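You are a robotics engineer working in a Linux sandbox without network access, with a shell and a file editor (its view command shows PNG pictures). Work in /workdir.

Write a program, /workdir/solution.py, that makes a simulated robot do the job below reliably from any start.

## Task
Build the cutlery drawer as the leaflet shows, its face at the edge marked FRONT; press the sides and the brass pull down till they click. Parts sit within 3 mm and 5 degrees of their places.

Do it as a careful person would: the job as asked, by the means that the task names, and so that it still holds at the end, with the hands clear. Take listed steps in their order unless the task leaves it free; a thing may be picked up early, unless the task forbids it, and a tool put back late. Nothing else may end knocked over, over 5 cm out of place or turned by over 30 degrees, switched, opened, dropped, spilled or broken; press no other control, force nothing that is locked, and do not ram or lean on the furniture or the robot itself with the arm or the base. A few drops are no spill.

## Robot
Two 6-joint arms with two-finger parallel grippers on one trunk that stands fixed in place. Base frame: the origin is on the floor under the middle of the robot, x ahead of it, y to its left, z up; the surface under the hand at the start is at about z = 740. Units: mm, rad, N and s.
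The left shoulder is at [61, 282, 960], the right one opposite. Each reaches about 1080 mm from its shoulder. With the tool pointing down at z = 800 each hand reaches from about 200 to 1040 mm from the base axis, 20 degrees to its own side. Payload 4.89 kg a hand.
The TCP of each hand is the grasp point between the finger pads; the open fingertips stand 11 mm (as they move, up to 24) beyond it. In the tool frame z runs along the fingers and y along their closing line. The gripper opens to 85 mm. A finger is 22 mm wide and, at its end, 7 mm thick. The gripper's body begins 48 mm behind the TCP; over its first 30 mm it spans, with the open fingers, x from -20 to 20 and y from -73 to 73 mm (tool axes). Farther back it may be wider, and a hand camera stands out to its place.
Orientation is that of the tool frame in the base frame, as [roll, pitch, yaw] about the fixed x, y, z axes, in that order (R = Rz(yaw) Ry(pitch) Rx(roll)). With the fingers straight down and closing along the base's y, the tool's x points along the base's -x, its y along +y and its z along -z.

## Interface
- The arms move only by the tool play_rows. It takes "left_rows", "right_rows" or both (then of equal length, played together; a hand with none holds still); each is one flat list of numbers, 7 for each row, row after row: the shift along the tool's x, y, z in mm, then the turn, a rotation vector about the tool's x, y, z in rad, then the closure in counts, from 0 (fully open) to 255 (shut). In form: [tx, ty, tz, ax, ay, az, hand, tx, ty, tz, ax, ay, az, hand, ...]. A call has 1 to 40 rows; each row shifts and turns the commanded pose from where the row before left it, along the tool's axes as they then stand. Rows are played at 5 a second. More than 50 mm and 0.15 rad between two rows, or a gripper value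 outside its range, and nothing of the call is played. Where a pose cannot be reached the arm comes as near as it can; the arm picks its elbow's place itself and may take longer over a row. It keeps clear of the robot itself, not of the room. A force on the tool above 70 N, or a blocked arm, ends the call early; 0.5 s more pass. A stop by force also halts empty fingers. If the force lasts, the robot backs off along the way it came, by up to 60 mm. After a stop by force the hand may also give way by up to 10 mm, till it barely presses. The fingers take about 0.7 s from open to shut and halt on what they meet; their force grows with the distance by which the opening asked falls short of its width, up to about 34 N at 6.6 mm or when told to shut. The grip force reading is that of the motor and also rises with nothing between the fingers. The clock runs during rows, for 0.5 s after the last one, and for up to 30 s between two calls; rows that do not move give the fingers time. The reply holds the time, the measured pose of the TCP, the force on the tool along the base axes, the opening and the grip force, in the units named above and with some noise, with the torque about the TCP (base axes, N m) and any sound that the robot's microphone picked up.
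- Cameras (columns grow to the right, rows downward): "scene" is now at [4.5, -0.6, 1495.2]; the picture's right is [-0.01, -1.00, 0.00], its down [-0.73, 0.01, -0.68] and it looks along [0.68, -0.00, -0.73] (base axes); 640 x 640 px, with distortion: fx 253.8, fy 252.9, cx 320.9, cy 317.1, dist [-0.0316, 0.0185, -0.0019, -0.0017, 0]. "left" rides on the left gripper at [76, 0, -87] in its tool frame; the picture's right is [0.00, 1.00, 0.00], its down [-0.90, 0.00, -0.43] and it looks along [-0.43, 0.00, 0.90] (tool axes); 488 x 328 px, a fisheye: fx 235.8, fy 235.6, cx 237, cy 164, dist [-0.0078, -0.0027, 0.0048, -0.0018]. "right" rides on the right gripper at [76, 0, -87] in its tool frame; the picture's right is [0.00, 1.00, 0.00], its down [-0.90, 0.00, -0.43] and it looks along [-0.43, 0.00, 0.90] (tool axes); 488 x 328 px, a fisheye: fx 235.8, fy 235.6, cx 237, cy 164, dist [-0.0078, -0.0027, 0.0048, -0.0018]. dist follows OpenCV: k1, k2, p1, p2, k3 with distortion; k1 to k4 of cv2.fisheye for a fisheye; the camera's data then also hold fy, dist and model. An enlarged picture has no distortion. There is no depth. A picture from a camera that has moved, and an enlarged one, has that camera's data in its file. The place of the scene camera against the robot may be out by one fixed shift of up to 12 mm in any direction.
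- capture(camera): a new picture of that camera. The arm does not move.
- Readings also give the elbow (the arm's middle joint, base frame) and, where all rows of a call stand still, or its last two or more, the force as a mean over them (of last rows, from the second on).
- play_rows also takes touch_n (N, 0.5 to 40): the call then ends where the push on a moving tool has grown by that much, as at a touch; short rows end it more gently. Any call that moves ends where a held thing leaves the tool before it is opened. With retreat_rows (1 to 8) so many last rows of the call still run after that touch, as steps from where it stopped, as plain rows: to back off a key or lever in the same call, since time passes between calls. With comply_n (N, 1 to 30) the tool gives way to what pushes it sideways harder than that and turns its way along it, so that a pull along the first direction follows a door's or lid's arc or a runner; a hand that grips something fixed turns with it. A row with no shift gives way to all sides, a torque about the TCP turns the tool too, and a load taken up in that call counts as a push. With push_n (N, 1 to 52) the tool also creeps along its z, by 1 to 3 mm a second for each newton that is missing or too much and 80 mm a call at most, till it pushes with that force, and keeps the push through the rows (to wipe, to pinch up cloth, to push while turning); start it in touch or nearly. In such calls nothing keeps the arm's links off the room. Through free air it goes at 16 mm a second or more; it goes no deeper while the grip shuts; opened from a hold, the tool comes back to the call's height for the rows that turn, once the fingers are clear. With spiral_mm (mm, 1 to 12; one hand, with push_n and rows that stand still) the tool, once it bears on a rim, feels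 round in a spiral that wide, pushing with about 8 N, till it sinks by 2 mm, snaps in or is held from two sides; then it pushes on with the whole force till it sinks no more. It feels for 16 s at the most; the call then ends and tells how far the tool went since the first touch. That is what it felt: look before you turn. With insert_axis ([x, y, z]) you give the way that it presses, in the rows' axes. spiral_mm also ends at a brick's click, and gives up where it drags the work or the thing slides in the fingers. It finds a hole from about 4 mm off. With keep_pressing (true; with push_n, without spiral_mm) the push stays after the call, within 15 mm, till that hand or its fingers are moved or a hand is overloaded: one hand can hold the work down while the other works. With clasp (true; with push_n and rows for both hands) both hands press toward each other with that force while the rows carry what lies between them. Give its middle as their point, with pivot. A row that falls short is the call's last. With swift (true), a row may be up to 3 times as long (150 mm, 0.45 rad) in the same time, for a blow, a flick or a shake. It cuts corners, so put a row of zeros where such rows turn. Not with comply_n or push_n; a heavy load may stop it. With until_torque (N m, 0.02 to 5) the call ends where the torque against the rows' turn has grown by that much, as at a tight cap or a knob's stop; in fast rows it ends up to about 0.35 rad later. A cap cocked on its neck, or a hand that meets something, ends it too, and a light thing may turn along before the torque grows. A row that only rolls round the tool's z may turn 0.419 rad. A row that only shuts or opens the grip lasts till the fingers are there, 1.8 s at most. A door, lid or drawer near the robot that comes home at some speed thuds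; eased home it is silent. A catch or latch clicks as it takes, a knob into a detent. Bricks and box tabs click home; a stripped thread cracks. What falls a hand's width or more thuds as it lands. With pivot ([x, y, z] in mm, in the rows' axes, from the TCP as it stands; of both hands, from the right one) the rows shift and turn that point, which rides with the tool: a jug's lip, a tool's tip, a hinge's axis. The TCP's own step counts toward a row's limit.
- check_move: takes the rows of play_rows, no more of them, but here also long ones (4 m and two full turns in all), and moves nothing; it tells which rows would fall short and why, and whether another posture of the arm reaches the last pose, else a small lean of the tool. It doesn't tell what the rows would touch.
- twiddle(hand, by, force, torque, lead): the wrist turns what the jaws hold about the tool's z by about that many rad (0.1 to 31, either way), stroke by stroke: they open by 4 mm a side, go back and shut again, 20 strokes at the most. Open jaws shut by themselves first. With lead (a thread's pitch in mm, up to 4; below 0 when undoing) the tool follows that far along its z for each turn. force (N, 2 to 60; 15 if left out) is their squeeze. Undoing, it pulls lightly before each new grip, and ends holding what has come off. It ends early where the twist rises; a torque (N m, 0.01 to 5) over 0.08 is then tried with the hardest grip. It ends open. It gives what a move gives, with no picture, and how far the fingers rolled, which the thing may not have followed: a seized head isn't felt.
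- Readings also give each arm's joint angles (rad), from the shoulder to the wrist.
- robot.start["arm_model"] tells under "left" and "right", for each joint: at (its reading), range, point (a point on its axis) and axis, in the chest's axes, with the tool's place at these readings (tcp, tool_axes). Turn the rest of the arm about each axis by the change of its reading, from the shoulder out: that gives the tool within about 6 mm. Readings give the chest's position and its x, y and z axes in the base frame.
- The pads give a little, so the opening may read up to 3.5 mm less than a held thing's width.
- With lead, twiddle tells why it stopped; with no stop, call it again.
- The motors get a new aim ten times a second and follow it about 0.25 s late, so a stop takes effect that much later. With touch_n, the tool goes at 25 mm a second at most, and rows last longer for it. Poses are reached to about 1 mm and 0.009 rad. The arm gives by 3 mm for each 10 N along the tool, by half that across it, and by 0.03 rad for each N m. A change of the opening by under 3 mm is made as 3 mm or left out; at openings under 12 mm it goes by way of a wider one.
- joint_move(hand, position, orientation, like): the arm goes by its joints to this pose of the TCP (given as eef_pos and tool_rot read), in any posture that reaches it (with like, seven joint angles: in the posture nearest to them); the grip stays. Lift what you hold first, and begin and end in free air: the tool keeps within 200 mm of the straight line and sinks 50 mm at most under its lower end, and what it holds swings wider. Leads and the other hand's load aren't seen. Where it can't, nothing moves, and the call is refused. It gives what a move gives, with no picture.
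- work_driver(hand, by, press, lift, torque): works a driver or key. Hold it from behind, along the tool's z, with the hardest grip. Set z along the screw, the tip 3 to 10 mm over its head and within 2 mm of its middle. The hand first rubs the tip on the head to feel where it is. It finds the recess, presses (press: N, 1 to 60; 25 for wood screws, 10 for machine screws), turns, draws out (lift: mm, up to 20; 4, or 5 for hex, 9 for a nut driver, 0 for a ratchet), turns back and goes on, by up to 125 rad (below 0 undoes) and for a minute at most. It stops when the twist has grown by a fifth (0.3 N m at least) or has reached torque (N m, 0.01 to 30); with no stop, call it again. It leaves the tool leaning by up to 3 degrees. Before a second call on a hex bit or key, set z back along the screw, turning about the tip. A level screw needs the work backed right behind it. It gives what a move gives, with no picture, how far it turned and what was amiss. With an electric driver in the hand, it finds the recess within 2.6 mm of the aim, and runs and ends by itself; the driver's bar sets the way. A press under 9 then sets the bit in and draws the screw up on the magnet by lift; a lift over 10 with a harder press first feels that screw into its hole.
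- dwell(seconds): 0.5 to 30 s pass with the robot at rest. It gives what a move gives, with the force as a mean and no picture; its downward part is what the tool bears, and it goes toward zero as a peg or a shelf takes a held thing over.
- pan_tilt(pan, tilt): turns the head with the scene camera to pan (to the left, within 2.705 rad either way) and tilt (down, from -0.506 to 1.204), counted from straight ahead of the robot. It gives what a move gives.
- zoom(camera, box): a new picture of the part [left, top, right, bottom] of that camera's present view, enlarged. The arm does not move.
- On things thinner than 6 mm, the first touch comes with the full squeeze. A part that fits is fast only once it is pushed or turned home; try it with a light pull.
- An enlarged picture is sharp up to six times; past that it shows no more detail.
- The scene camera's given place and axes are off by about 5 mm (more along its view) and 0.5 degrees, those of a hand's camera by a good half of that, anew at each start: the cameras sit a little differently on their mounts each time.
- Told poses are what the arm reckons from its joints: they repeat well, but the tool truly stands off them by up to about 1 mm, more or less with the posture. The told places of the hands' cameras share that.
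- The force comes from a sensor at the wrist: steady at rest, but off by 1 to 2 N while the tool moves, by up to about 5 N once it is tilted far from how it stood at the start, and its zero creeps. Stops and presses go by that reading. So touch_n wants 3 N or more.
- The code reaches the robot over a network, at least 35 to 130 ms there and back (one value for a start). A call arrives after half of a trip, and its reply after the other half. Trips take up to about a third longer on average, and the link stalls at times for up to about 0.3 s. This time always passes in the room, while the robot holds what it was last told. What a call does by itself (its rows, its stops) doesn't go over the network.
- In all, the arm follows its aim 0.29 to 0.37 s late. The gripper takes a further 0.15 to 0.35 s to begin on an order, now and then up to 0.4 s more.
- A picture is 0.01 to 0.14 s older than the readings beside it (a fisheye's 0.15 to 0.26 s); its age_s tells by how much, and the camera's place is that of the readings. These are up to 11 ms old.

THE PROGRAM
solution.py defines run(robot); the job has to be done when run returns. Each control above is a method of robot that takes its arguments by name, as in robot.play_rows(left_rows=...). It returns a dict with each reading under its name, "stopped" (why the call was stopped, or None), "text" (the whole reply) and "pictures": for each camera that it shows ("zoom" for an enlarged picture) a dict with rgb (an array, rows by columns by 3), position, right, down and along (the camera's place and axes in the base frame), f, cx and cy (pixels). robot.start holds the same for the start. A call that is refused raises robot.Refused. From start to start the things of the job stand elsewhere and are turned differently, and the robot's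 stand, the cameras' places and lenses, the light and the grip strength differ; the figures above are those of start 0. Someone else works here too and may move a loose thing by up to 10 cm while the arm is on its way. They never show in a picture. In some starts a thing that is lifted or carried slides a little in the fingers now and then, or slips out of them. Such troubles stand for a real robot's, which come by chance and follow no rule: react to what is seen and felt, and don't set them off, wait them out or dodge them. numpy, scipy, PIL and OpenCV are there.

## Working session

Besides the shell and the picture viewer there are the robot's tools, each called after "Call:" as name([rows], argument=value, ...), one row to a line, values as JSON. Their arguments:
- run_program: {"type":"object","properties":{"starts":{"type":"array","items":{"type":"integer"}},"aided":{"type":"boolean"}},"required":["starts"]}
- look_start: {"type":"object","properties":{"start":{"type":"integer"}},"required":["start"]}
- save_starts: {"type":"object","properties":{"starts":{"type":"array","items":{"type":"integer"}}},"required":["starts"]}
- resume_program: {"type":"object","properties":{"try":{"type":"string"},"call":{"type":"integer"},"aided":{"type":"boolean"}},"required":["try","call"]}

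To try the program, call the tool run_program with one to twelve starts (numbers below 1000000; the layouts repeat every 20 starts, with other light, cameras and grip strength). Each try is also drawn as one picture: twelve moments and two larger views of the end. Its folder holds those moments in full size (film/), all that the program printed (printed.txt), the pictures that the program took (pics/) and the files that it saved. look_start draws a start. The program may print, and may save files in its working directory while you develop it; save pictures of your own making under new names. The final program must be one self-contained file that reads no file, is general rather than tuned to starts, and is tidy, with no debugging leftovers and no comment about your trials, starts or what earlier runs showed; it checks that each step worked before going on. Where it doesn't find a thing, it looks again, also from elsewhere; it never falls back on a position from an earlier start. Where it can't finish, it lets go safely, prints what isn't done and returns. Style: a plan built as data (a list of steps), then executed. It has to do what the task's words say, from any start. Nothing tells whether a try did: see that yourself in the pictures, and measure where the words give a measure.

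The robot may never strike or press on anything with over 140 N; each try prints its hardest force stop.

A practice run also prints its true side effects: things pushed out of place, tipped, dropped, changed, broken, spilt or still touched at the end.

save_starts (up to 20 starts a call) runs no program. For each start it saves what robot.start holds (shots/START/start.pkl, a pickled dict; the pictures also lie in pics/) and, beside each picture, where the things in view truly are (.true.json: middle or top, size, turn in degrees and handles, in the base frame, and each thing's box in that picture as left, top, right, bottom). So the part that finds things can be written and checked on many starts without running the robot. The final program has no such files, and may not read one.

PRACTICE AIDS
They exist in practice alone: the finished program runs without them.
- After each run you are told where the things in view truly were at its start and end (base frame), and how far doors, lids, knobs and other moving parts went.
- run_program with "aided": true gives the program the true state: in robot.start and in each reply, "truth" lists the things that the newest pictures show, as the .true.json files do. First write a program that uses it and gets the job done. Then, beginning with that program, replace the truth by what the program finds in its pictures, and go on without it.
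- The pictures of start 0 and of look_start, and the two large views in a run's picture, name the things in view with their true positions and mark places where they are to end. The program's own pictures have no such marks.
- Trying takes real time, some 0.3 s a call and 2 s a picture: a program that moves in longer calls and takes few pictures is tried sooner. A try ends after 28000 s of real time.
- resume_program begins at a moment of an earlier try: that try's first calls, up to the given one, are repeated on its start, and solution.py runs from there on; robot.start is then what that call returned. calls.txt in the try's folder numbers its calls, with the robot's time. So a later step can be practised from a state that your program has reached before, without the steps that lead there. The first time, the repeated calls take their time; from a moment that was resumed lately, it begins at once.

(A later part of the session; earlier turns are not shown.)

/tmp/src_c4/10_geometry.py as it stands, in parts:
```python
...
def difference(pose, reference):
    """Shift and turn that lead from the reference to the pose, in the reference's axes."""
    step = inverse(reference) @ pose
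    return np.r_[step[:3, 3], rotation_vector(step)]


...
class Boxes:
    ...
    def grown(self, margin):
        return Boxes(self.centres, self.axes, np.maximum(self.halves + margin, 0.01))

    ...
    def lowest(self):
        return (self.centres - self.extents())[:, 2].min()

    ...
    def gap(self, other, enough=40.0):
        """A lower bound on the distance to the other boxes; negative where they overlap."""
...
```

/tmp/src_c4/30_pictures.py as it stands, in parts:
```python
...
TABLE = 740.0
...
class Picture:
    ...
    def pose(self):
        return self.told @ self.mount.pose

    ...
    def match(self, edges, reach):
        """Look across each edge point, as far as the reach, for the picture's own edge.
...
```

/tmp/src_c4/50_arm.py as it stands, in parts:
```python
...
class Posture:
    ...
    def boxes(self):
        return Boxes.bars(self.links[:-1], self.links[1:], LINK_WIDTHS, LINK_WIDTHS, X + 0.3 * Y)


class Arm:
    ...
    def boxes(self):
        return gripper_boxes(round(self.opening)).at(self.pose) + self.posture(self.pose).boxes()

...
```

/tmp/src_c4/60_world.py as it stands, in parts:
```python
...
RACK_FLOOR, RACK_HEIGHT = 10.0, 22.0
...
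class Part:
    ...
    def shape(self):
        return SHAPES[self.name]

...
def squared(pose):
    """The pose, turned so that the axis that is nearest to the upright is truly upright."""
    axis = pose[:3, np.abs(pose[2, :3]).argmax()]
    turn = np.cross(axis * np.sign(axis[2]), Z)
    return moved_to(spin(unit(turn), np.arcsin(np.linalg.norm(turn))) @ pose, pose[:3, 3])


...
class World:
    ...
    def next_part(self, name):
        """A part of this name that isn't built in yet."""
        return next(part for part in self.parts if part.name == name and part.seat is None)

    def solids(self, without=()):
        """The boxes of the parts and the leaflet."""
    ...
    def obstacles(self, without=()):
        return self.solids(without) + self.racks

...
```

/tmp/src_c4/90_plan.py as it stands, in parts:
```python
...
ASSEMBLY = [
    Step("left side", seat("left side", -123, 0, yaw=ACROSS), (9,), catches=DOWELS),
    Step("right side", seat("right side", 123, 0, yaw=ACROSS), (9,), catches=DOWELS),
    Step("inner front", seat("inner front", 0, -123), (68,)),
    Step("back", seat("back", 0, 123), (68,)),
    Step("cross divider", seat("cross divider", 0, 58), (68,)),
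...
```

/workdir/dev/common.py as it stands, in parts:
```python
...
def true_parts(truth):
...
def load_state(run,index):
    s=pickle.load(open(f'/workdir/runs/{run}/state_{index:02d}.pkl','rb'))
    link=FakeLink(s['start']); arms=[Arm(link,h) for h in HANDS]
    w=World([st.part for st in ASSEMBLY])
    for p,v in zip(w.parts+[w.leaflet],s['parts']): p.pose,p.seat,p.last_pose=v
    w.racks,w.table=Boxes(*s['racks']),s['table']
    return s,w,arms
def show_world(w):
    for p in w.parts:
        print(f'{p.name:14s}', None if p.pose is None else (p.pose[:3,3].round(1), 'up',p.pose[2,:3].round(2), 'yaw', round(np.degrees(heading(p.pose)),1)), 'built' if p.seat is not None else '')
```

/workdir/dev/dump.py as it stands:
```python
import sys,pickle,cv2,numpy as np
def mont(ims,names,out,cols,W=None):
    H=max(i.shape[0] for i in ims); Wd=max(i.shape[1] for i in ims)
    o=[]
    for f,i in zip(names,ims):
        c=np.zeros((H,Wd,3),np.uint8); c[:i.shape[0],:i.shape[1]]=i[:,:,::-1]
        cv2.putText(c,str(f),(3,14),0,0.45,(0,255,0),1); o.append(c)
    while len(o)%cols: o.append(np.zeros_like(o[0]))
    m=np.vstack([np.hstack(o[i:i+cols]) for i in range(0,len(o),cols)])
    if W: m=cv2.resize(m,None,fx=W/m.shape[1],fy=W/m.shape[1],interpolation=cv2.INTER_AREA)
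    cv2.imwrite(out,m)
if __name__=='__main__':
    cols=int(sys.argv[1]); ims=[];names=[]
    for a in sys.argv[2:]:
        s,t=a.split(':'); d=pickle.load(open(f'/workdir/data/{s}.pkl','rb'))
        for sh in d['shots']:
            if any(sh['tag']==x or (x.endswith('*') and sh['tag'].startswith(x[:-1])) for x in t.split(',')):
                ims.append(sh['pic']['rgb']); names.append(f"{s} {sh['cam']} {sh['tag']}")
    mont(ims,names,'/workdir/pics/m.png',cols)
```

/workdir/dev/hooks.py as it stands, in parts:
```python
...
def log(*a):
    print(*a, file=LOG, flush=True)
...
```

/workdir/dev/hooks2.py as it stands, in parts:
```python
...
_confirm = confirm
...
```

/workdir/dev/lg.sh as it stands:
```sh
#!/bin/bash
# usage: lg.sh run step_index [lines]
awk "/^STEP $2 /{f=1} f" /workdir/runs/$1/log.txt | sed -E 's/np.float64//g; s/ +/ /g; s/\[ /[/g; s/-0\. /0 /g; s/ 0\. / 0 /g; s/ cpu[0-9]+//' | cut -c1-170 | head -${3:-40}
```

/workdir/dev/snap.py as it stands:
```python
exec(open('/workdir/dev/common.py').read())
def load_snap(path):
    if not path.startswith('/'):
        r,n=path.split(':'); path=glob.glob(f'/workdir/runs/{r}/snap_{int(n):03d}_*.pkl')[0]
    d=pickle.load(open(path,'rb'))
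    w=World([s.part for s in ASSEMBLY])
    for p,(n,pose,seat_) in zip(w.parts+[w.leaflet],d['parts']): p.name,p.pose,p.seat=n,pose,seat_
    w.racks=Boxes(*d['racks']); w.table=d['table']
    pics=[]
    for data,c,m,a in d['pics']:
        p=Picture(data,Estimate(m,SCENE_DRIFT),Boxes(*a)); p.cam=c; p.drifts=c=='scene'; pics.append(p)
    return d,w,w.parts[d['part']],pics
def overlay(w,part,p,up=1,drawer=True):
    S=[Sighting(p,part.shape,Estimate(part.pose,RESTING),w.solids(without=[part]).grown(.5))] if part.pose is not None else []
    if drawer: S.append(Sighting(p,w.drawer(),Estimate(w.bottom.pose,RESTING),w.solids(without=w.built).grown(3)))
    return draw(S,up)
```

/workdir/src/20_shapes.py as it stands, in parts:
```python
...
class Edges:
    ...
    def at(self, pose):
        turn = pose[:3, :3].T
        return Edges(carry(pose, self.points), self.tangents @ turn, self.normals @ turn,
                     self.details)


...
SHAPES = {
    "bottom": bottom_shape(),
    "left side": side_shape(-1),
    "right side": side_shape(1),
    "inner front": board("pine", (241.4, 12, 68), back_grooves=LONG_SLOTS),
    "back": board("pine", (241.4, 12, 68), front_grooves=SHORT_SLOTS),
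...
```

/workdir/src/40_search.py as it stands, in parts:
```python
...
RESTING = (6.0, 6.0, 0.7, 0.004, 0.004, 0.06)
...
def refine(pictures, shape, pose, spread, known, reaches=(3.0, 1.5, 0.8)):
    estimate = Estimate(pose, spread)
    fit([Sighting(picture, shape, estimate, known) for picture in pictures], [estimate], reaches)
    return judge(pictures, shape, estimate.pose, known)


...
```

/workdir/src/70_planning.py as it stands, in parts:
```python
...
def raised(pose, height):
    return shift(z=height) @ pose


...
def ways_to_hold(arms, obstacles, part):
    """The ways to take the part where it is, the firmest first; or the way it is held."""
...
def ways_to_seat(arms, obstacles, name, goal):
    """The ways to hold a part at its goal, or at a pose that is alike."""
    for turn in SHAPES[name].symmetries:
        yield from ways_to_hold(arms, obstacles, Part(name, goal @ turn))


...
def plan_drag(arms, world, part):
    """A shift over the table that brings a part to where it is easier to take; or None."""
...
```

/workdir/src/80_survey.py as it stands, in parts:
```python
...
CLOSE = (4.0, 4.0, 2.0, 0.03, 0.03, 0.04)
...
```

```bash
cd /workdir && export OMP_NUM_THREADS=1 OPENBLAS_NUM_THREADS=1 && bash dev/lg.sh 018_start84 13 40; cat > /tmp/a.py <<'E'
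exec(open('/workdir/dev/common.py').read())
s,w,arms=load_state('018_start84',13)
show_world(w)
print(w.racks.centres.round(0), w.racks.halves.round(0)); print(w.table)
part=w.next_part('pull'); step=ASSEMBLY[10]
goal=w.bottom.pose@step.seat
ob=w.obstacles(without=[part])
h=list(ways_to_hold(arms,ob,part)); print('holds',len(h), [(x.arm.side,round(x.cost,1),round(x.grasp.width)) for x in h[:10]])
h=list(ways_to_seat(arms,ob,'pull',goal)); print('seat',len(h), [(x.arm.side,round(x.cost,1),round(x.grasp.width)) for x in h[:10]])
print(plan_drag(arms,w,part))
print(part.boxes().gap(ob), part.boxes().gap(w.racks))
E
python3 /tmp/a.py; ls runs/018_start84 | head -30
```

```text
STEP 13 #680 pull
[1301s #680] build_in pull
[1301s #680] park pull 
[1301s #680] park pull 
SETBACK no hand can take the pull to its seat
[1301s #680] get_clear
[1301s #680] build_in pull
[1301s #680] find pull
[1301s #680] look_for pull 
 found [None, ((0.6), 116), ((0.63), 131)]
 at [874.32 358.63 745.96] up [-0.01 0 1. ] err [1.8 -1.1 -2. 0.7 11.8 1.3]
 found [None, ((0.59), 222), ((0.64), 261)]
 at [872.88 359.23 745.22] up [0. -0.02 1. ] err [2.2 0.3 -2.8 -19.7 -3.9 9.4]
[1326s #692] park pull 
[1326s #692] park pull 
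SETBACK no hand can take the pull to its seat
[1326s #692] get_clear
[1326s #692] build_in pull
[1326s #692] find pull
[1326s #692] look_for pull 
 found [((0.65), 137), ((0.67), 145), ((0.67), 147)]
 at [874.16 358.78 745.85] up [0.01 0 1. ] err [1.9 -1. -2.2 -1.7 -6. 9.4]
 found [((0.68), 300), ((0.66), 281), ((0.69), 305)]
 at [873.06 359.15 745.28] up [0.02 -0.02 1. ] err [2.1 0.2 -2.7 -16.9 -19.8 11. ]
[1349s #700] park pull 
[1349s #700] park pull 
SETBACK no hand can take the pull to its seat
[1349s #700] get_clear
[1349s #700] build_in pull
[1349s #700] find pull
[1349s #700] look_for pull 
 found [((0.64), 132), ((0.58), 107), ((0.62), 127)]
 at [874.55 359.14 744.62] up [0.02 -0.01 1. ] err [2.3 -1.3 -3.4 -12.1 -19.4 15.6]
 found [((0.65), 274), ((0.63), 254), ((0.62), 245)]
 at [873.12 359.11 745.45] up [0.02 -0.02 1. ] err [2.1 0.1 -2.6 -23.6 -16.6 11.8]
[1372s #708] park pull 
[1372s #708] park pull 
SETBACK no hand can take the pull to its seat
[1372s #708] get_clear
[1372s #708] build_in pull
bottom         (array([747.5, -96. , 746.1]), 'up', array([0., 0., 1.]), 'yaw', np.float64(-90.8)) built
left side      (array([749.2,  27. , 786.1]), 'up', array([0., 0., 1.]), 'yaw', np.float64(-0.8)) built
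right side     (array([ 745.7, -219. ,  786.1]), 'up', array([0., 0., 1.]), 'yaw', np.float64(-0.8)) built
inner front    (array([624.5, -94.3, 786.1]), 'up', array([0., 0., 1.]), 'yaw', np.float64(-90.8)) built
back           (array([870.5, -97.8, 786.1]), 'up', array([0., 0., 1.]), 'yaw', np.float64(-90.8)) built
cross divider  (array([805.5, -96.8, 774.6]), 'up', array([0., 0., 1.]), 'yaw', np.float64(-90.8)) built
long divider   (array([715.8, -37.6, 774.6]), 'up', array([0., 0., 1.]), 'yaw', np.float64(-0.8)) built
long divider   (array([715. , -95.6, 774.6]), 'up', array([0., 0., 1.]), 'yaw', np.float64(-0.8)) built
long divider   (array([ 714.2, -153.6,  774.6]), 'up', array([0., 0., 1.]), 'yaw', np.float64(-0.8)) built
short divider  (array([838.5, -58.6, 774.6]), 'up', array([0., 0., 1.]), 'yaw', np.float64(-0.8)) built
short divider  (array([ 837.4, -136. ,  774.6]), 'up', array([0., 0., 1.]), 'yaw', np.float64(-0.8)) built
face           (array([602.3, -93.9, 790.6]), 'up', array([0., 0., 1.]), 'yaw', np.float64(-90.8)) built
pull           (array([873.4, 359.5, 744.7]), 'up', array([ 0.01, -0.02,  1.  ]), 'yaw', np.float64(84.7)) 
till           (array([1026.4, -519.7,  750.5]), 'up', array([-0.  , -0.01,  1.  ]), 'yaw', np.float64(93.4)) 
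[[ 865.  120.  751.]
 [ 865.   76.  751.]
 [ 865.   56.  751.]
 [ 825. -445.  751.]
 [ 867.  161.  751.]
 [ 864.  199.  751.]
 [ 863.  236.  751.]
 [ 819.  275.  751.]
 [ 911.  276.  751.]] [[66. 15. 11.]
 [66. 15. 11.]
 [66. 15. 11.]
 [66. 14. 11.]
 [66. 12. 11.]
 [66. 12. 11.]
 [66. 12. 11.]
 [35. 12. 11.]
 [35. 12. 11.]]
[[ 612. -750.]
 [1300.  530.]]
holds 0 []
seat 0 []
None
40.0 40.0
calls.txt
film
film.png
log.txt
pics
printed.txt
snap_036_find.pkl
snap_041_find.pkl
snap_045_find.pkl
snap_050_find.pkl
snap_055_find.pkl
snap_059_find.pkl
snap_081_find.pkl
snap_084_confirm.pkl
snap_086_confirm.pkl
snap_093_measure.pkl
snap_113_confirm.pkl
snap_116_confirm.pkl
snap_124_measure.pkl
snap_128_measure.pkl
snap_146_measure.pkl
snap_149_confirm.pkl
snap_151_confirm.pkl
snap_159_measure.pkl
snap_163_measure.pkl
snap_166_measure.pkl
snap_175_measure.pkl
snap_179_measure.pkl
snap_184_measure.pkl
snap_194_measure.pkl
```

```bash
cd /workdir && cat > dev/rims.py <<'E'
import sys,re,glob,numpy as np
rows=[]
for r in sys.argv[1:]:
  for f in sorted(glob.glob(f'/workdir/runs/{r}*/log.txt')):
    step=None; cur=[]
    for l in open(f):
        if l.startswith('STEP'): step=' '.join(l.split()[3:])
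        m=re.match(r'\s+rim (\d+) force \[(.*?)\] \[(.*?)\] (.*)',l)
        if m: cur.append((int(m[1]),np.array(m[2].split(),float),np.array(m[3].split(),float),m[4][:200]))
        m=re.match(r'\s+short (\S+)',l)
        if m:
            for i,c in enumerate(cur): rows.append((f.split('/')[-2],step,*c,float(m[1]),i==len(cur)-1))
            cur=[]
np.set_printoptions(precision=2,suppress=True,linewidth=200)
ok=[r for r in rows if r[6]<4]
print(len(rows),len(ok))
fz=np.array([r[3][2] for r in ok]); print('ok fz',np.percentile(fz,[0,5,25,50,75,90,95,99,100]))
print('ok with fz>0.8'); 
for r in ok:
    if r[3][2]>0.8: print('  ',*r)
print('fail')
for r in rows:
    if r[6]>=4 and r[7]: print('  ',*r)
E
python3 dev/rims.py 018_ 016_ | cut -c1-150
```

```text
321 255
ok fz [-1.7  -0.7  -0.2   0.    0.3   0.6   0.73  1.75  2.2 ]
ok with fz>0.8
   018_start85 inner front 68 [-0.6 -0.6  0.9] [ 0.05 -0.17  0.08] None 0.3 True
   018_start85 short divider 68 [-0.5  0.5  0.9] [-0.04  0.07  0.03] None 0.8 False
   018_start85 pull 16 [-0.7 -0.2  1. ] [-0.08  0.13 -0.01] None 0.4 True
   018_start96 back 68 [-0.1 -2.1  1.4] [0.18 0.09 0.07] None 0.4 True
   018_start98 long divider 68 [0.5 0.1 0.9] [-0.06 -0.12  0.1 ] None -1.5 False
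   018_start98 long divider 45 [ 1.2 -0.3  1.7] [ 0.15 -0.06 -0.11] None -1.0 True
   018_start98 long divider 45 [ 0.9 -0.3  1. ] [ 0.03 -0.09  0.03] None -1.3 True
   018_start98 short divider 68 [ 3.1 -0.6  1.8] [ 0.11  0.01 -0.04] None -1.1 False
   016_start51 cross divider 68 [-1.8  0.4  1.5] [-0.12 -0.07 -0.2 ] None 0.5 True
   016_start61 inner front 68 [ 0.3 -2.5  2.1] [0.04 0.   0.  ] None -0.6 True
   016_start73 pull 16 [ 1.6 -0.5  2.2] [ 0.19 -0.19  0.05] None -0.2 True
fail
   018_start83 left side 9 [-0.7  3.7  4.6] [-0.03 -0.05 -0.01] None 7.5 True
   018_start83 left side 9 [-1.1  0.3 10.4] [0.11 0.03 0.  ] None 9.6 True
   018_start83 left side 9 [0.9 2.5 5. ] [ 0.07 -0.14 -0.09] None 6.7 True
   018_start83 left side 9 [-1.   0.3 10.9] [ 0.07 -0.02  0.03] None 10.0 True
   018_start83 left side 9 [-1.1 -0.3  9.3] [0.07 0.02 0.01] None 9.0 True
   018_start83 left side 9 [-1.   0.8  9.1] [ 0.08 -0.08  0.04] None 9.2 True
   018_start83 left side 9 [-1.8  2.   9.8] [ 0.14 -0.02 -0.01] None 9.4 True
   018_start83 left side 9 [-1.2 -0.6  7.3] [ 0.06 -0.05  0.02] None 9.2 True
   018_start83 left side 9 [-1.1  1.3  8.9] [-0.01 -0.04 -0.01] None 9.8 True
   018_start83 left side 9 [-1.2  0.7  7.9] [-0.01 -0.04  0.01] None 9.4 True
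   018_start83 left side 9 [-1.5  0.7  8.3] [-0.08 -0.03 -0.04] None 9.4 True
   018_start83 left side 9 [-1.5  1.1  8.5] [-0.08 -0.1   0.04] None 9.6 True
   018_start83 left side 9 [-1.4  0.5  9.8] [ 0.1  -0.04  0.04] None 9.5 True
   018_start83 left side 9 [-1.2  0.5 10.2] [ 0.05 -0.03  0.03] None 9.7 True
   018_start83 left side 9 [-1.3  0.5 10.2] [ 0.07 -0.02  0.  ] None 9.5 True
   018_start83 left side 9 [-1.   0.8  8.4] [-0.1   0.02 -0.06] None 9.7 True
   018_start83 left side 9 [-0.6  0.8  9. ] [ 0.05 -0.06  0.03] None 9.5 True
   018_start83 left side 9 [-1.1  0.5 10.1] [ 0.04 -0.01  0.  ] None 10.0 True
   018_start83 left side 9 [-1.6  0.4 10.3] [ 0.07 -0.08  0.06] None 10.0 True
   018_start83 left side 9 [-0.9  0.7  8.9] [ 0.04 -0.07  0.01] None 9.7 True
   018_start83 left side 9 [-1.6  0.4 10.5] [ 0.08 -0.03  0.02] None 9.7 True
   018_start83 left side 9 [-0.8  0.7  8.9] [ 0.02 -0.07 -0.01] None 9.5 True
   018_start84 right side 9 [-1.1  1.  10.9] [ 0.08  0.31 -0.05] None 9.0 True
   018_start84 right side 9 [-0.4  1.1  9.2] [-0.01  0.29 -0.05] None 9.2 True
   018_start84 right side 9 [-3.   1.2  8.6] [ 0.    0.07 -0.02] None 9.5 True
   018_start84 right side 9 [-0.3  0.9 10.5] [ 0.02  0.36 -0.02] None 9.4 True
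   018_start84 right side 9 [-4.5  2.   8.1] [-0.04 -0.4   0.07] None 8.4 True
   018_start84 right side 9 [-3.5  1.5  9.1] [ 0.01  0.09 -0.01] None 9.3 True
   018_start84 inner front 68 [-2.8  1.2  3.2] [-0.25  0.05  0.02] None 65.2 True
   018_start84 inner front 68 [-0.3  1.2  2.9] [-0.21 -0.02  0.03] None 65.2 True
   018_start84 inner front 68 [-0.8  1.   1.8] [-0.21 -0.09 -0.02] None 33.2 True
   018_start84 long divider 45 [-0.3  0.5 -0.3] [-0.12 -0.1  -0.07] None 4.4 True
   018_start84 long divider 45 [-0.9  0.9  0.1] [-0.18 -0.15 -0.05] None 4.3 True
   018_start84 long divider 45 [-0.8  0.6  1. ] [-0.19 -0.17 -0.08] None 5.2 True
   018_start85 left side 9 [0.3 1.1 8.1] [0.02 0.12 0.05] None 7.1 True
   018_start85 back 68 [0.1 1.9 3.9] [-0.27  0.02  0.04] None 64.8 True
   018_start85 back 68 [-0.6  1.5  4. ] [-0.22 -0.03  0.01] None 64.9 True
   018_start85 back 68 [-0.9  1.3  3.9] [-0.21 -0.03  0.01] None 64.6 True
   018_start88 long divider 45 [-0.1  0.2  1. ] [-0.01 -0.03  0.  ] None 4.9 True
   018_start88 face 20 [ 0.  -1.  -0.4] [ 0.11  0.15 -0.03] None 4.2 True
   018_start92 inner front 68 [-2.2 -0.7  2.5] [ 0.13 -0.1   0.05] None 64.5 True
   018_start92 inner front 68 [-1.3  0.4  1.3] [ 0.11 -0.06  0.07] None 49.5 True
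   018_start92 cross divider 68 [-0.1 -0.5 -0.3] [ 0.17  0.   -0.06] None 51.8 True
   018_start96 cross divider 68 [ 0.6 -0.8  1.9] [0.08 0.19 0.05] None 49.0 True
   018_start98 right side 9 [ 0.5 -2.1  6.9] [0.11 0.07 0.03] None 8.7 True
   018_start98 right side 9 [-0.3 -1.5  7.5] [0.08 0.04 0.01] None 8.0 True
   018_start98 right side 9 [-1.7 -1.8  7.5] [0.05 0.16 0.03] None 8.2 True
   018_start98 right side 9 [-1.9 -0.6  8.1] [-0.12  0.14  0.02] None 8.4 True
   018_start98 right side 9 [0.  0.8 7.2] [0.04 0.14 0.05] None 8.5 True
   018_start98 right side 9 [ 0.7 -1.1  7.1] [-0.02  0.1   0.04] None 8.5 True
   018_start98 right side 9 [-0.6  1.1  7.3] [0.05 0.09 0.01] None 8.2 True
   018_start98 right side 9 [ 0.1 -1.1  7.3] [0.01 0.19 0.03] None 8.4 True
   018_start98 right side 9 [-0.2 -1.9  7.7] [-0.01  0.13  0.02] None 8.0 True
   018_start98 long divider 68 [0.  5.2 5.2] [-0.14  0.13 -0.06] None 66.3 True
   018_start98 long divider 45 [ 0.3 -0.1  3.9] [0.25 0.06 0.05] None 42.7 True
   018_start98 short divider 45 [-1.3  0.2  8.5] [-0.13  0.04 -0.02] None 44.0 True
   016_start51 short divider 68 [-4.  -0.5  3.9] [ 0.01  0.03 -0.03] None 65.2 True
   016_start61 inner front 68 [-0.2 -3.5  3.4] [ 0.12 -0.07 -0.05] None 65.5 True
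   016_start66 short divider 68 [-3.8  1.1  4.6] [0.03 0.02 0.05] None 65.6 True
```

```bash
cd /workdir && for s in 83 84 98; do echo == $s; grep -E 'STEP|confirm|transfer' runs/018_start$s/log.txt | awk '/STEP/{st=$4" "$5} /transfer/{print "      hand",$2} /confirm/{print st, $0}' | sed 's/  */ /g' | cut -c1-130 | head -44; done
```

```text
== 83
 confirm [-0.7 -1. 0.3 -2.9 3.6 0.8] err [ 0.3 -0.9 0.9 0. 0.6 5.4]
 confirm [ 0.1 -0.1 0.2 -0.2 0.6 0.2] err [ 0.4 -0.9 1.1 -0.2 1.1 5.6]
left side confirm [ 0.2 -0.8 0.4 -4.9 0.3 -1.7] err [-1.1 -0.9 0.8 -0.2 0.2 1.2]
left side confirm [-2.1 0.1 0.9 -0.1 1.3 0.9] err [-3.2 -0.9 1.7 -0.3 1.5 2.1]
 hand left
 hand left
 hand left
 hand left
 hand left
 hand left
 hand left
 hand left
right side confirm [ 0.1 -0.6 0.3 -0.5 0.5 -1. ] err [-1.3 -0.9 0.8 0.1 0.4 1.4]
right side confirm [-0.9 -0.1 0.7 0.1 0.1 0. ] err [-2.1 -1. 1.5 0.2 0.5 1.4]
 hand left
inner front confirm [-0. 0.3 0.2 0.9 -2.5 -2.8] err [ 0.7 -0. 0.6 -0. -0.3 2.2]
inner front confirm [-0. 0. 0.3 0.2 -0.7 0.5] err [ 0.6 0. 0.9 0.2 -1.1 2.7]
 hand right
back confirm [ 0.3 0. 0.3 -3.9 1.1 0.5] err [ 0.9 -0. 0.5 -0. 0.2 2.3]
back confirm [-0.2 0.2 0.4 -0.1 -0.9 0.9] err [ 0.8 0.1 0.9 -0.1 -0.7 3.1]
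 hand right
cross divider confirm [-0.3 0.8 0.1 0. -0.7 4. ] err [ 1. 0.4 0.6 0. -0.7 8.6]
cross divider confirm [-0.3 0.1 0.2 -0.1 -0.3 0.2] err [ 0.7 0.5 0.8 -0.1 -1. 8.8]
 hand left
long divider confirm [ 0.4 -0.5 -0.1 -2.8 -1.7 -1.4] err [-0.4 -0.7 0.1 0. 0.4 2.8]
long divider confirm [ 0.1 -0.1 -0. -0. -0.1 -0.2] err [-0.3 -0.8 0.1 -0. 0.3 2.6]
 hand left
long divider confirm [ 0.3 -0.5 0.1 0.6 -5.1 -2.5] err [-0.7 -0.6 -0.2 0. 0. 2.3]
long divider confirm [ 0. -0.1 0.1 -0. 0. 0.1] err [-0.7 -0.7 -0.2 -0. 0.1 2.4]
 hand left
long divider confirm [-0.4 -0.6 0.1 0.7 -2.4 -2.8] err [-2. -0.9 0.3 0. -0.3 1.5]
long divider confirm [ 0.2 -0.1 0.1 -0. -0.2 0.1] err [-1.8 -0.9 0.5 -0. -0.5 1.7]
 hand left
short divider confirm [ 0.4 -1.9 0.2 -53.6 -2.5 -7.5] err [ 0. -0.7 -0.5 0.6 0.1 1. ]
short divider confirm [-0.2 -0.1 0.5 0.9 0.1 0.1] err [-0.2 -0.8 -0. 1.5 0.1 1.1]
 hand left
short divider confirm [ -0.2 -0.9 0. -38.1 3.9 3.8] err [-1.1 -0.9 1.3 1.3 0.1 4.9]
short divider confirm [ 0. 0. -0.1 0.6 0.1 -3.3] err [-1.1 -0.9 1.2 1.9 0.2 1.6]
 hand left
face confirm [-0.2 -0.1 0.3 -0.9 2.4 4.4] err [ 0.2 -0.5 0.3 -0.2 0. 3.8]
face confirm [ 0.1 -0.1 0.2 -0.2 0.3 -0.4] err [ 0.3 -0.6 0.6 -0.3 0.3 3.4]
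 hand right
pull confirm [ -0.5 0.8 -0.3 -9.2 -13.6 12.3] err [ 0.2 1. -1.7 -0.3 -0.3 15.6]
pull confirm [-0.1 0.1 0.8 -0.1 1. -4.9] err [ 0. 1.1 -0.8 -0.4 0.7 10.7]
== 84
 confirm [-1.7 -0.4 0.1 2.5 1.8 -2.2] err [1.2 0.6 0.4 0. 0.3 1.4]
 confirm [-0.2 0.2 0.2 -0.4 0. 0.4] err [ 1. 0.9 0.6 -0.4 0.3 1.8]
left side confirm [ 0.6 -0.3 0.3 0.1 2. -0. ] err [ 0.2 0.4 0.5 -0.4 -0.1 8.1]
left side confirm [-0.2 -0.1 0.4 -0.3 0.1 0.2] err [ 0. 0.3 0.9 -0.7 -0. 8.3]
 hand left
right side confirm [ 0.4 -0.4 0.3 -1.8 1.5 0.5] err [ 0.3 0.5 0.4 0.2 -0.2 8.6]
right side confirm [-0.2 0.1 0.4 0. 0.7 -0.3] err [0.1 0.5 0.8 0.2 0.5 8.2]
 hand left
 hand left
 hand left
inner front confirm [-0.3 2.4 0.2 -3. 16.5 -9.9] err [ -3.5 0.1 5.3 -24.2 25.7 8. ]
inner front confirm [ -0.1 0.6 -0.1 24.3 -25.7 0.1] err [-3.6 0.6 5.2 0.2 0.2 8.1]
 hand right
 hand right
back confirm [ -0.3 0.6 0.1 -54.3 2.8 2.9] err [-1.3 1.7 4.1 0. 0. 8.3]
back confirm [ 1.8 -0.1 0.2 0. -0.1 -0.8] err [ 0.4 1.6 4.3 0.1 -0.1 7.5]
 hand right
cross divider confirm [ 0.8 1.5 0.2 -0. -0.2 -1.4] err [-0.2 1.4 0.7 -0. -0.2 2.2]
cross divider confirm [-0.6 -0.2 0.2 0.5 -1.1 -0.2] err [-0.7 1.2 0.8 0.5 -1.3 2. ]
 hand right
long divider confirm [ 1.7 0.7 0.1 14.4 -0.2 0.7] err [ 0.4 0.6 -0.4 0. -0.2 9.4]
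long divider confirm [ 0.1 0. 0.3 0. 0.1 -0.3] err [ 0.4 0.6 -0.1 0. -0.3 9.1]
 hand left
long divider confirm [-0.6 -0.2 -0.1 -0.9 -0.6 -0.6] err [-1.5 0.5 0. -0. -0.1 8.6]
long divider confirm [ 0. 0. -0. 0. -0.1 -0.5] err [-1.4 0.5 -0. -0. -0.2 8.1]
 hand left
long divider confirm [ 0.4 0. -0. -2.6 0.8 0.6] err [-1.5 0.5 0.6 -0. -0.2 9.6]
long divider confirm [ 0.1 0. 0. -0. -0.3 -0.8] err [-1.4 0.5 0.6 -0. -0.5 8.8]
 hand left
short divider confirm [-1.3 -0. 0.1 0.2 0.7 0.4] err [ 0.9 0.7 -0.6 -0.1 0. 9.6]
short divider confirm [ 0.1 0. 0.3 -0. 0.1 -0.4] err [ 0.8 0.6 -0.3 -0. -0. 9.2]
 hand left
short divider confirm [ 0.5 -0.9 0.1 -31.2 6.9 2.7] err [ 0.2 0.6 0.4 -0.1 0.2 9.7]
short divider confirm [-0.1 -0.1 0.2 0.5 0.1 -0.6] err [0.1 0.6 0.6 0.4 0.4 9.1]
 hand left
face confirm [-0.5 3. 0.1 0.9 -2.3 1.7] err [ 0.5 -1.9 -0.1 -1. 0.1 11. ]
face confirm [ 0.2 0.5 0.5 -0.3 -0.5 0.6] err [ 0.7 -1.4 0.4 -1.3 -0.4 11.6]
 hand right
== 98
 confirm [-1. -0.7 0.1 3.3 0.9 -0.7] err [ 0. -0.8 0.6 -0. -0. 9.7]
 confirm [ 0.2 -0.1 0.1 0.1 -0. 0.5] err [ 0.2 -0.9 0.7 0.1 -0.1 10.2]
left side confirm [ 0.1 -1. 0.2 -1.6 -1. -2.1] err [-2.4 -0.8 1.9 -0.2 -0.1 1.6]
left side confirm [ 0.2 0.2 0.3 -0.1 0.3 0.6] err [-2.2 -0.5 2.1 -0.3 0.2 2.2]
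 hand left
right side confirm [-0.8 -1.9 0.2 -1.8 1. -1.1] err [-2.7 -1.5 1.4 0.3 0.3 2.3]
right side confirm [0.5 1. 0.2 0.1 0.2 0.7] err [-2.2 -0.5 1.6 0.4 0.5 2.9]
 hand left
 hand left
 hand left
 hand left
right side confirm [-0. -0.1 1.2 -4.3 2.5 5.7] err [ 1.1 4.2 -4.4 333.2 2154. 1886.6]
right side confirm [ 0.2 -0.1 -0.1 2.4 -0.6 -3.7] err [ 0.9 4.2 -4.5 330. 2155.1 1881.8]
right side confirm [-0.1 -0.1 1.7 4.9 -8.1 1. ] err [ 0.2 -4.8 -1. 826.3 -103.4 -47.1]
right side confirm [-0.2 1.5 0. 47.7 2. 0.4] err [ -0.9 -4.2 0.1 874. -103.1 -43.6]
 hand left
inner front confirm [-0.9 0.2 0. -3.1 -1.5 -1.9] err [-1. -0.4 1.3 0. 0.4 3.4]
inner front confirm [-0. -0.1 -0. 0. 0.3 0.1] err [-1. -0.5 1.3 0. 0.7 3.4]
 hand right
back confirm [-0.2 0.5 0. -4.6 2.8 2.4] err [-0.5 -0.4 1.6 0. 0.3 3.3]
back confirm [-1.1 0.1 0.1 -0.3 -0.1 0.1] err [-1.5 -0.3 1.6 -0.3 0.3 3.4]
 hand right
cross divider confirm [ 0.7 -0. 0.2 0. -0.2 8.1] err [ 0.7 -0. 0.7 0. -0.2 1.1]
cross divider confirm [-0. -0.1 0.1 0.2 -0.4 0.5] err [ 0.6 -0.1 0.8 0.2 -0.6 1.6]
 hand right
long divider confirm [ 0.6 0. 0.1 0.7 1.1 -0.5] err [-2.3 0.1 1.9 0. -0.5 3. ]
long divider confirm [ 0. -0.1 -0. -0. 0.3 -0.1] err [-2.3 0. 1.9 -0. -0.2 2.9]
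 hand left
long divider confirm [ 1.7 0.2 0. 7.2 -2.2 -2.8] err [-2.2 -0.2 2.2 -0. -0.2 2.1]
long divider confirm [ 0. -0.1 -0.1 -0. 0.1 0.6] err [-2.2 -0.3 2.1 -0. -0.1 2.7]
 hand left
long divider confirm [-1. 0.1 -0.1 -0.5 2.6 -1.8] err [-2.1 -0.1 1.9 0. -0.2 2.6]
long divider confirm [-0. 0.1 -0.2 0. -0.2 -0.3] err [-2.1 -0.2 1.7 -0. -0.1 2.3]
 hand left
short divider confirm [-0.4 0.1 0. 4.6 -0.4 -1.6] err [-3.7 -0. 1.5 -0. -0. 3.8]
short divider confirm [-1. -0. 0.1 0.2 0.1 2.3] err [-4.7 -0.1 1.6 0.1 0. 6. ]
 hand left
short divider confirm [-1.7 -1. 0. -7.7 14.1 -5.9] err [-4.4 -0.2 3.7 -0. 0. 3.6]
short divider confirm [-0.1 0.3 0.1 0.6 0.2 3.2] err [-4.3 -0.5 3.8 -0.6 -0.1 6.7]
 hand left
face confirm [ 0.1 0.6 -0.2 -2.8 3.2 3.1] err [-0.5 -1.2 1.6 -0.3 0.7 3.3]
face confirm [ 0.1 0.3 -0.4 0.1 -0. -0. ] err [-0.4 -1. 1.2 -0.2 0.7 3.3]
 hand right
pull confirm [ 1.6 0.8 0.7 -14.9 -57. -5.8] err [ -2.5 -0.3 1.7 -11.9 -60.3 -2.8]
```

```bash
cd /workdir && export OMP_NUM_THREADS=1 OPENBLAS_NUM_THREADS=1 && cat > dev/t_conf.py <<'E'
exec(open('/workdir/dev/snap.py').read())
def err(name,pose,truth):
    es=[difference(pose@S,P) for n,P,t in true_parts(truth) if n==name for S in SHAPES[name].symmetries]
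    return min(es,key=lambda e:np.linalg.norm(e[:3])+50*np.linalg.norm(e[3:]))
def settled(shape, pose):
    pose = squared(pose)
    foot = shape.hull.at(pose).lowest() - TABLE
    floor = min((0, RACK_FLOOR), key=lambda floor: abs(foot - floor))
    return raised(pose, floor - foot) if abs(foot-floor) < 6 else pose
E_=[]
for r in sys.argv[1:]:
  fs=sorted(glob.glob(f'/workdir/runs/{r}/snap_*_confirm.pkl'))
  for f in fs[1::2]:
    d,w,part,pics=load_snap(f)
    if len(pics)<2: continue
    known=w.solids(without=[part]).grown(1.5); b=part.pose
    out=[]
    for pose,spread in ((b,CLOSE),(squared(b),RESTING),(settled(part.shape,b),(6,6,0.05,.002,.002,.06))):
        fd=refine(pics,part.shape,pose,spread,known); out.append((fd.score,err(part.name,fd.pose,d['truth'])))
    if np.abs(out[1][1][3:]).max()>0.1: continue
    print(r[-2:],f[-15:-12],f'{part.name:13s}',*[f'{s:.2f} {e[:3].round(1)}' for s,e in out])
    E_.append([np.r_[s,e[:3]] for s,e in out])
E_=np.array(E_); print(np.sqrt((E_**2).mean(0)))
E
(python3 dev/t_conf.py 018_start98 018_start84 > /tmp/c1.txt &  python3 dev/t_conf.py 018_start83 018_start92 > /tmp/c2.txt; wait); cat /tmp/c1.txt /tmp/c2.txt
```

```text
98 032 cross divider 0.89 [ 0.3 -0.3  0.5] 0.88 [ 0.2 -0.9  0.2] 0.88 [ 0.1 -0.9  0. ]
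98 054 left side     0.88 [-3.1 -2.4  2.9] 0.87 [-2.2 -0.5  2.1] 0.86 [-0.6 -0.5  0.5]
98 086 right side    0.68 [-2.3 -0.   2.1] 0.67 [-2.2 -0.5  1.6] 0.67 [-1.4 -0.5  0.5]
98 265 inner front   0.91 [-1.1 -0.4  1.3] 0.90 [-1.  -0.5  1.3] 0.90 [-0.6 -0.5  0. ]
98 292 back          0.90 [-1.7 -1.1  2. ] 0.90 [-1.5 -0.3  1.6] 0.90 [-0.7 -0.3  0. ]
98 319 cross divider 0.90 [0.7 0.4 0.5] 0.89 [ 0.6 -0.1  0.3] 0.89 [ 0.4 -0.1  0. ]
98 348 long divider  0.84 [-2.2  0.   1. ] 0.84 [-2.3  0.   1.4] 0.83 [-2.4  0.   0. ]
98 388 long divider  0.88 [-2.1 -0.3  1.1] 0.88 [-2.2 -0.3  1.6] 0.88 [-2.  -0.3  0. ]
98 432 long divider  0.88 [-2.  -0.2  0.4] 0.88 [-2.1 -0.2  1.2] 0.87 [-2.  -0.2  0. ]
98 461 short divider 0.65 [-4.8 -0.   2.2] 0.64 [-4.7 -0.1  1.1] 0.63 [-4.3 -0.   0. ]
98 508 short divider 0.74 [-4.1 -0.7  3.7] 0.73 [-4.3 -0.5  3.3] 0.68 [-4.1 -0.5  0. ]
98 567 face          0.82 [-0.4 -1.7  0.5] 0.81 [-0.4 -1.   1.2] 0.81 [-0.5 -0.9  0. ]
98 604 pull          0.82 [-1.4 -0.3  0.2] 0.81 [-1.6 -0.3  0.6] 0.81 [-1.3 -0.2  0. ]
98 643 till          0.94 [ 0.6 -0.2 -1.2] 0.94 [ 0.6 -0.3 -1.1] 0.87 [ 0.6 -0.7 -0. ]
84 086 cross divider 0.86 [0.9 0.2 0.3] 0.86 [1.  0.9 0.1] 0.86 [1.  0.9 0. ]
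84 116 left side     0.92 [-1.2 -0.8  2. ] 0.91 [0.  0.3 0.9] 0.90 [0.2 0.4 0.5]
84 151 right side    0.88 [-0.2  2.2  1.4] 0.88 [0.1 0.5 0.8] 0.88 [0.3 0.5 0.5]
84 298 inner front   0.84 [-2.8 -0.1  4.2] 0.81 [-3.6  0.6  5.2] 0.85 [-0.8  0.6  0. ]
84 430 long divider  0.89 [ 0.5  0.9 -0.6] 0.89 [ 0.4  0.6 -0.9] 0.89 [ 0.3  0.6 -0. ]
84 485 long divider  0.89 [-1.   0.5  0. ] 0.88 [-1.5  0.5 -0.5] 0.88 [-1.4  0.5 -0. ]
84 516 long divider  0.90 [-1.2  0.6  0.3] 0.89 [-1.5  0.5  0.1] 0.89 [-1.5  0.5 -0. ]
84 581 short divider 0.74 [ 0.5  0.7 -0.6] 0.74 [ 0.9  0.7 -1.1] 0.73 [ 0.3  0.7 -0. ]
84 615 short divider 0.67 [-0.2  1.   0.2] 0.71 [ 0.2  0.6 -0.1] 0.70 [0.1 0.6 0. ]
[[0.84 1.96 0.93 1.68]
 [0.84 1.99 0.53 1.65]
 [0.83 1.62 0.54 0.21]]
83 060 cross divider 0.88 [ 0.2 -1.8  1.1] 0.87 [ 0.4 -0.9  0.6] 0.87 [ 0.7 -0.9  0. ]
83 092 left side     0.85 [-3.  -2.7  2.6] 0.84 [-3.2 -0.9  1.7] 0.82 [-1.  -0.9  0.5]
83 390 right side    0.89 [-3.7  0.8  3.1] 0.88 [-2.1 -1.   1.5] 0.87 [-0.8 -1.   0.5]
83 423 inner front   0.87 [0.9 1.5 1.6] 0.87 [0.6 0.  0.9] 0.86 [ 0.4 -0.   0. ]
83 450 back          0.88 [ 1.  -0.2  1.5] 0.87 [0.8 0.1 0.9] 0.87 [0.3 0.1 0. ]
83 479 cross divider 0.88 [ 1.2 -0.3  1.1] 0.86 [0.7 0.5 0.3] 0.86 [0.5 0.5 0. ]
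83 507 long divider  0.89 [-0.4 -0.8 -0.3] 0.89 [-0.3 -0.8 -0.4] 0.88 [-1.1 -0.8  0. ]
83 535 long divider  0.86 [-0.7 -0.7 -0.3] 0.85 [-0.7 -0.7 -0.7] 0.85 [-1.1 -0.7 -0. ]
83 563 long divider  0.89 [-1.8 -0.9 -0.2] 0.89 [-1.8 -0.9 -0. ] 0.89 [-1.8 -0.9  0. ]
83 592 short divider 0.73 [-0.9 -0.8  0.4] 0.71 [-0.2 -0.8 -0.5] 0.71 [-0.5 -0.8  0. ]
83 625 short divider 0.78 [-0.9 -0.8  0.3] 0.76 [-1.1 -0.9  0.7] 0.78 [-0.6 -0.9 -0. ]
83 660 face          0.83 [ 0.4 -1.1  0.7] 0.82 [ 0.3 -0.6  0.6] 0.81 [ 0.1 -0.6  0. ]
83 696 pull          0.82 [ 0.2  1.1 -0.5] 0.81 [ 0.   1.1 -0.8] 0.81 [ 0.4  1.1 -0. ]
83 736 till          0.92 [-1.   0.2 -0.6] 0.92 [-1.   0.2 -0.6] 0.90 [-1.4  0.3 -0. ]
92 063 cross divider 0.90 [ 0.6 -0.9  1.2] 0.89 [ 1.  -0.2  0.6] 0.89 [ 1.2 -0.1  0. ]
92 089 left side     0.87 [ 0.2 -1.8  2.1] 0.86 [ 1.6 -0.3  0.6] 0.86 [ 1.7 -0.3  0.5]
92 126 right side    0.87 [1.3 2.5 1.5] 0.85 [1.6 0.9 0.7] 0.85 [1.6 0.9 0.5]
92 161 inner front   0.87 [0.3 1.5 1.6] 0.85 [-0.2  0.3  0.6] 0.84 [-0.6  0.3  0. ]
92 219 back          0.90 [0.5 0.2 2.1] 0.88 [-0.2  0.2  0.6] 0.87 [-0.5  0.2  0. ]
92 247 cross divider 0.89 [0.3 0.3 0.7] 0.88 [ 0.1 -0.4  0.3] 0.88 [-0.1 -0.4  0. ]
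92 295 long divider  0.92 [ 1.6  1.2 -0.3] 0.91 [ 1.7  1.2 -0.5] 0.92 [1.6 1.2 0. ]
92 324 long divider  0.91 [ 1.4  1.2 -0.4] 0.91 [ 1.4  1.2 -0.5] 0.91 [1.4 1.2 0. ]
92 353 long divider  0.90 [ 1.5  1.2 -0.5] 0.90 [ 1.5  1.2 -0.9] 0.90 [1.5 1.2 0. ]
92 383 short divider 0.77 [ 1.2  1.1 -0.1] 0.77 [ 1.4  1.1 -0.3] 0.78 [ 1.2  1.1 -0. ]
92 417 short divider 0.79 [ 1.4  1.1 -0.1] 0.79 [ 1.6  1.1 -0.3] 0.79 [ 1.4  1.1 -0. ]
92 449 face          0.85 [-0.4 -1.1  1. ] 0.85 [-0.5 -0.1  0.6] 0.84 [-0.7 -0.1  0. ]
92 500 pull          0.78 [0.8 1.3 0.5] 0.78 [1.  1.4 0. ] 0.78 [1.  1.4 0. ]
92 536 till          0.56 [81.   8.6 -0.6] 0.55 [81.1  8.6 -0.6] 0.55 [81.1  8.8 -0. ]
92 548 till          0.93 [-0.1 -0.9 -0.2] 0.93 [-0.  -0.9 -0.2] 0.92 [-0.  -0.8 -0. ]
[[ 0.85 15.1   2.    1.21]
 [ 0.85 15.11  1.78  0.71]
 [ 0.84 15.09  1.82  0.19]]
```

```bash
cd /workdir && bash dev/lg.sh 018_start83 2 22 | cut -c1-170; bash dev/lg.sh 018_start98 3 24 | cut -c1-170;  bash dev/lg.sh 018_start84 4 24 | cut -c1-170
```

```text
STEP 2 #84 left side
[254s #84] build_in left side
[254s #84] pick left side
 scores ((0.8), (0.8))
 confirm [0.2 -0.8 0.4 -4.9 0.3 -1.7] err [-1.1 -0.9 0.8 -0.2 0.2 1.2]
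 scores ((0.84), (0.82))
 confirm [-2.1 0.1 0.9 -0.1 1.3 0.9] err [-3.2 -0.9 1.7 -0.3 1.5 2.1]
transfer left 4.190892046104739
[278s #96] insert left left side 
 drawer 0.94
 part 0.54 [0 0 -0.9 0.1 -3.7 0 ] err [-2.3 -0.8 0.1 1.6 -6.3 3.5] drawer [0.1 -0.1 -0.6] err [1.2 0.5 0 ]
 drawer 0.94
 part 0.50 [0.1 0 -0.2 0.1 1.2 0 ] err [-2.4 -0.7 0.3 1.7 -5.1 5.5] drawer [-0.1 -0.1 0.3] err [1.2 0.4 0 ]
 rim 9 force [-0.7 3.7 4.6] [-0.03 -0.05 -0.01] None
 short 7.5
 drawer 0.93
 part 0.49 [0.2 0 0 0 1.9 0 ] err [-2.4 -0.8 0.2 1.6 -3.1 5.5] drawer [-0.1 1. -3.1] err [1.1 0.4 0.1]
 drawer 0.94
 part 0.52 [-0.3 0 0.6 0 0.4 0.1] err [-2.5 -1. 0.7 1.6 -2.8 5.5] drawer [-0.6 0 -0.2] err [0.6 0.3 0 ]
 rim 9 force [-1.1 0.3 10.4] [0.11 0.03 0 ] None
 short 9.6
 drawer 0.94
STEP 3 #81 right side
[165s #81] build_in right side
[165s #81] pick right side
 scores ((0.79), (0.79))
 confirm [-0.8 -1.9 0.2 -1.8 1. -1.1] err [-2.7 -1.5 1.4 0.3 0.3 2.3]
 scores ((0.67), (0.88))
 confirm [0.5 1. 0.2 0.1 0.2 0.7] err [-2.2 -0.5 1.6 0.4 0.5 2.9]
transfer left 0.2652877372838759
[186s #91] insert left right side 
 drawer 0.85
 part 0.61 [0. 0 -1.2 0.1 0.5 0 ] err [-2. 0.3 -0.2 3.7 5.1 4.2] drawer [-0.6 -0.4 0.4] err [-0.5 0.5 0.2]
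 drawer 0.81
 part 0.69 [-0.2 0 -0.3 0.1 2.7 0.1] err [-1.7 -0.1 -0.5 3.7 6.8 1.3] drawer [0.1 0.2 0.2] err [-0.4 0.7 0.1]
 rim 9 force [0.5 -2.1 6.9] [0.11 0.07 0.03] None
 short 8.7
 drawer 0.87
 part 0.65 [-0.1 0 0 0.1 -2.6 0.1] err [-2.1 -0.2 -0.3 3.8 4.2 1.4] drawer [-0.1 -0.1 -0.2] err [-0.5 0.5 0.1]
 drawer 0.80
 part 0.67 [0.1 0 -0.5 0 -0.2 0.1] err [-2.2 -0.3 -0.5 3.8 4. 1.6] drawer [0.2 0 -0.1] err [-0.3 0.5 0.1]
 rim 9 force [-0.3 -1.5 7.5] [0.08 0.04 0.01] None
 short 8.0
 drawer 0.83
 part 0.65 [-0.1 0 0.5 0.1 -0.8 0.1] err [-2.5 -0.2 -0.1 3.9 3.2 1.7] drawer [-0.2 0.1 0.1] err [-0.6 0.6 0.2]
 drawer 0.80
STEP 4 #293 inner front
[587s #293] build_in inner front
[587s #293] pick inner front
 scores ((0.83), (0.83))
 confirm [-0.3 2.4 0.2 -3. 16.5 -9.9] err [-3.5 0.1 5.3 -24.2 25.7 8. ]
 scores ((0.81), (0.79))
 confirm [-0.1 0.6 -0.1 24.3 -25.7 0.1] err [-3.6 0.6 5.2 0.2 0.2 8.1]
transfer right 0.08490215193863133
[606s #303] insert right inner front 
 drawer 0.76
 part 0.74 [0.1 0 -3.9 -0.1 -5.5 0 ] err [-3.9 -0.4 1.3 -1.7 -4.3 6.7] drawer [-2. 0.4 0.4] err [-1.8 0.9 0.2]
 drawer 0.75
 part 0.77 [0.2 0 0 -0.1 1. 0 ] err [-3.2 0.1 1.5 -0.8 4.7 6.7] drawer [0.3 0.1 0.3] err [-1.5 1. 0.2]
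 rim 68 force [-2.8 1.2 3.2] [-0.25 0.05 0.02] None
 short 65.2
 drawer 0.75
 part 0.74 [0.7 0 -0.3 0 -32. 0 ] err [-2.8 0.3 1.3 1.5 -30.3 6.7] drawer [-0.3 -0.1 -1.4] err [-0.8 0.9 0.2]
 drawer 0.75
 part 0.80 [1.6 0 0.4 0 -0.3 0.1] err [-1.9 0.2 1.9 3.3 -1.5 6.7] drawer [-0.5 0 0.2] err [-1.3 0.8 0.2]
 drawer 0.74
 part 0.80 [0.5 0 -0.2 0 0.2 0.1] err [-1.3 -0.6 1.4 1.3 -1.3 6.9] drawer [0.4 -0.1 0.1] err [-0.9 0.8 0.2]
 rim 68 force [-0.3 1.2 2.9] [-0.21 -0.02 0.03] None
 short 65.2
 drawer 0.73
```

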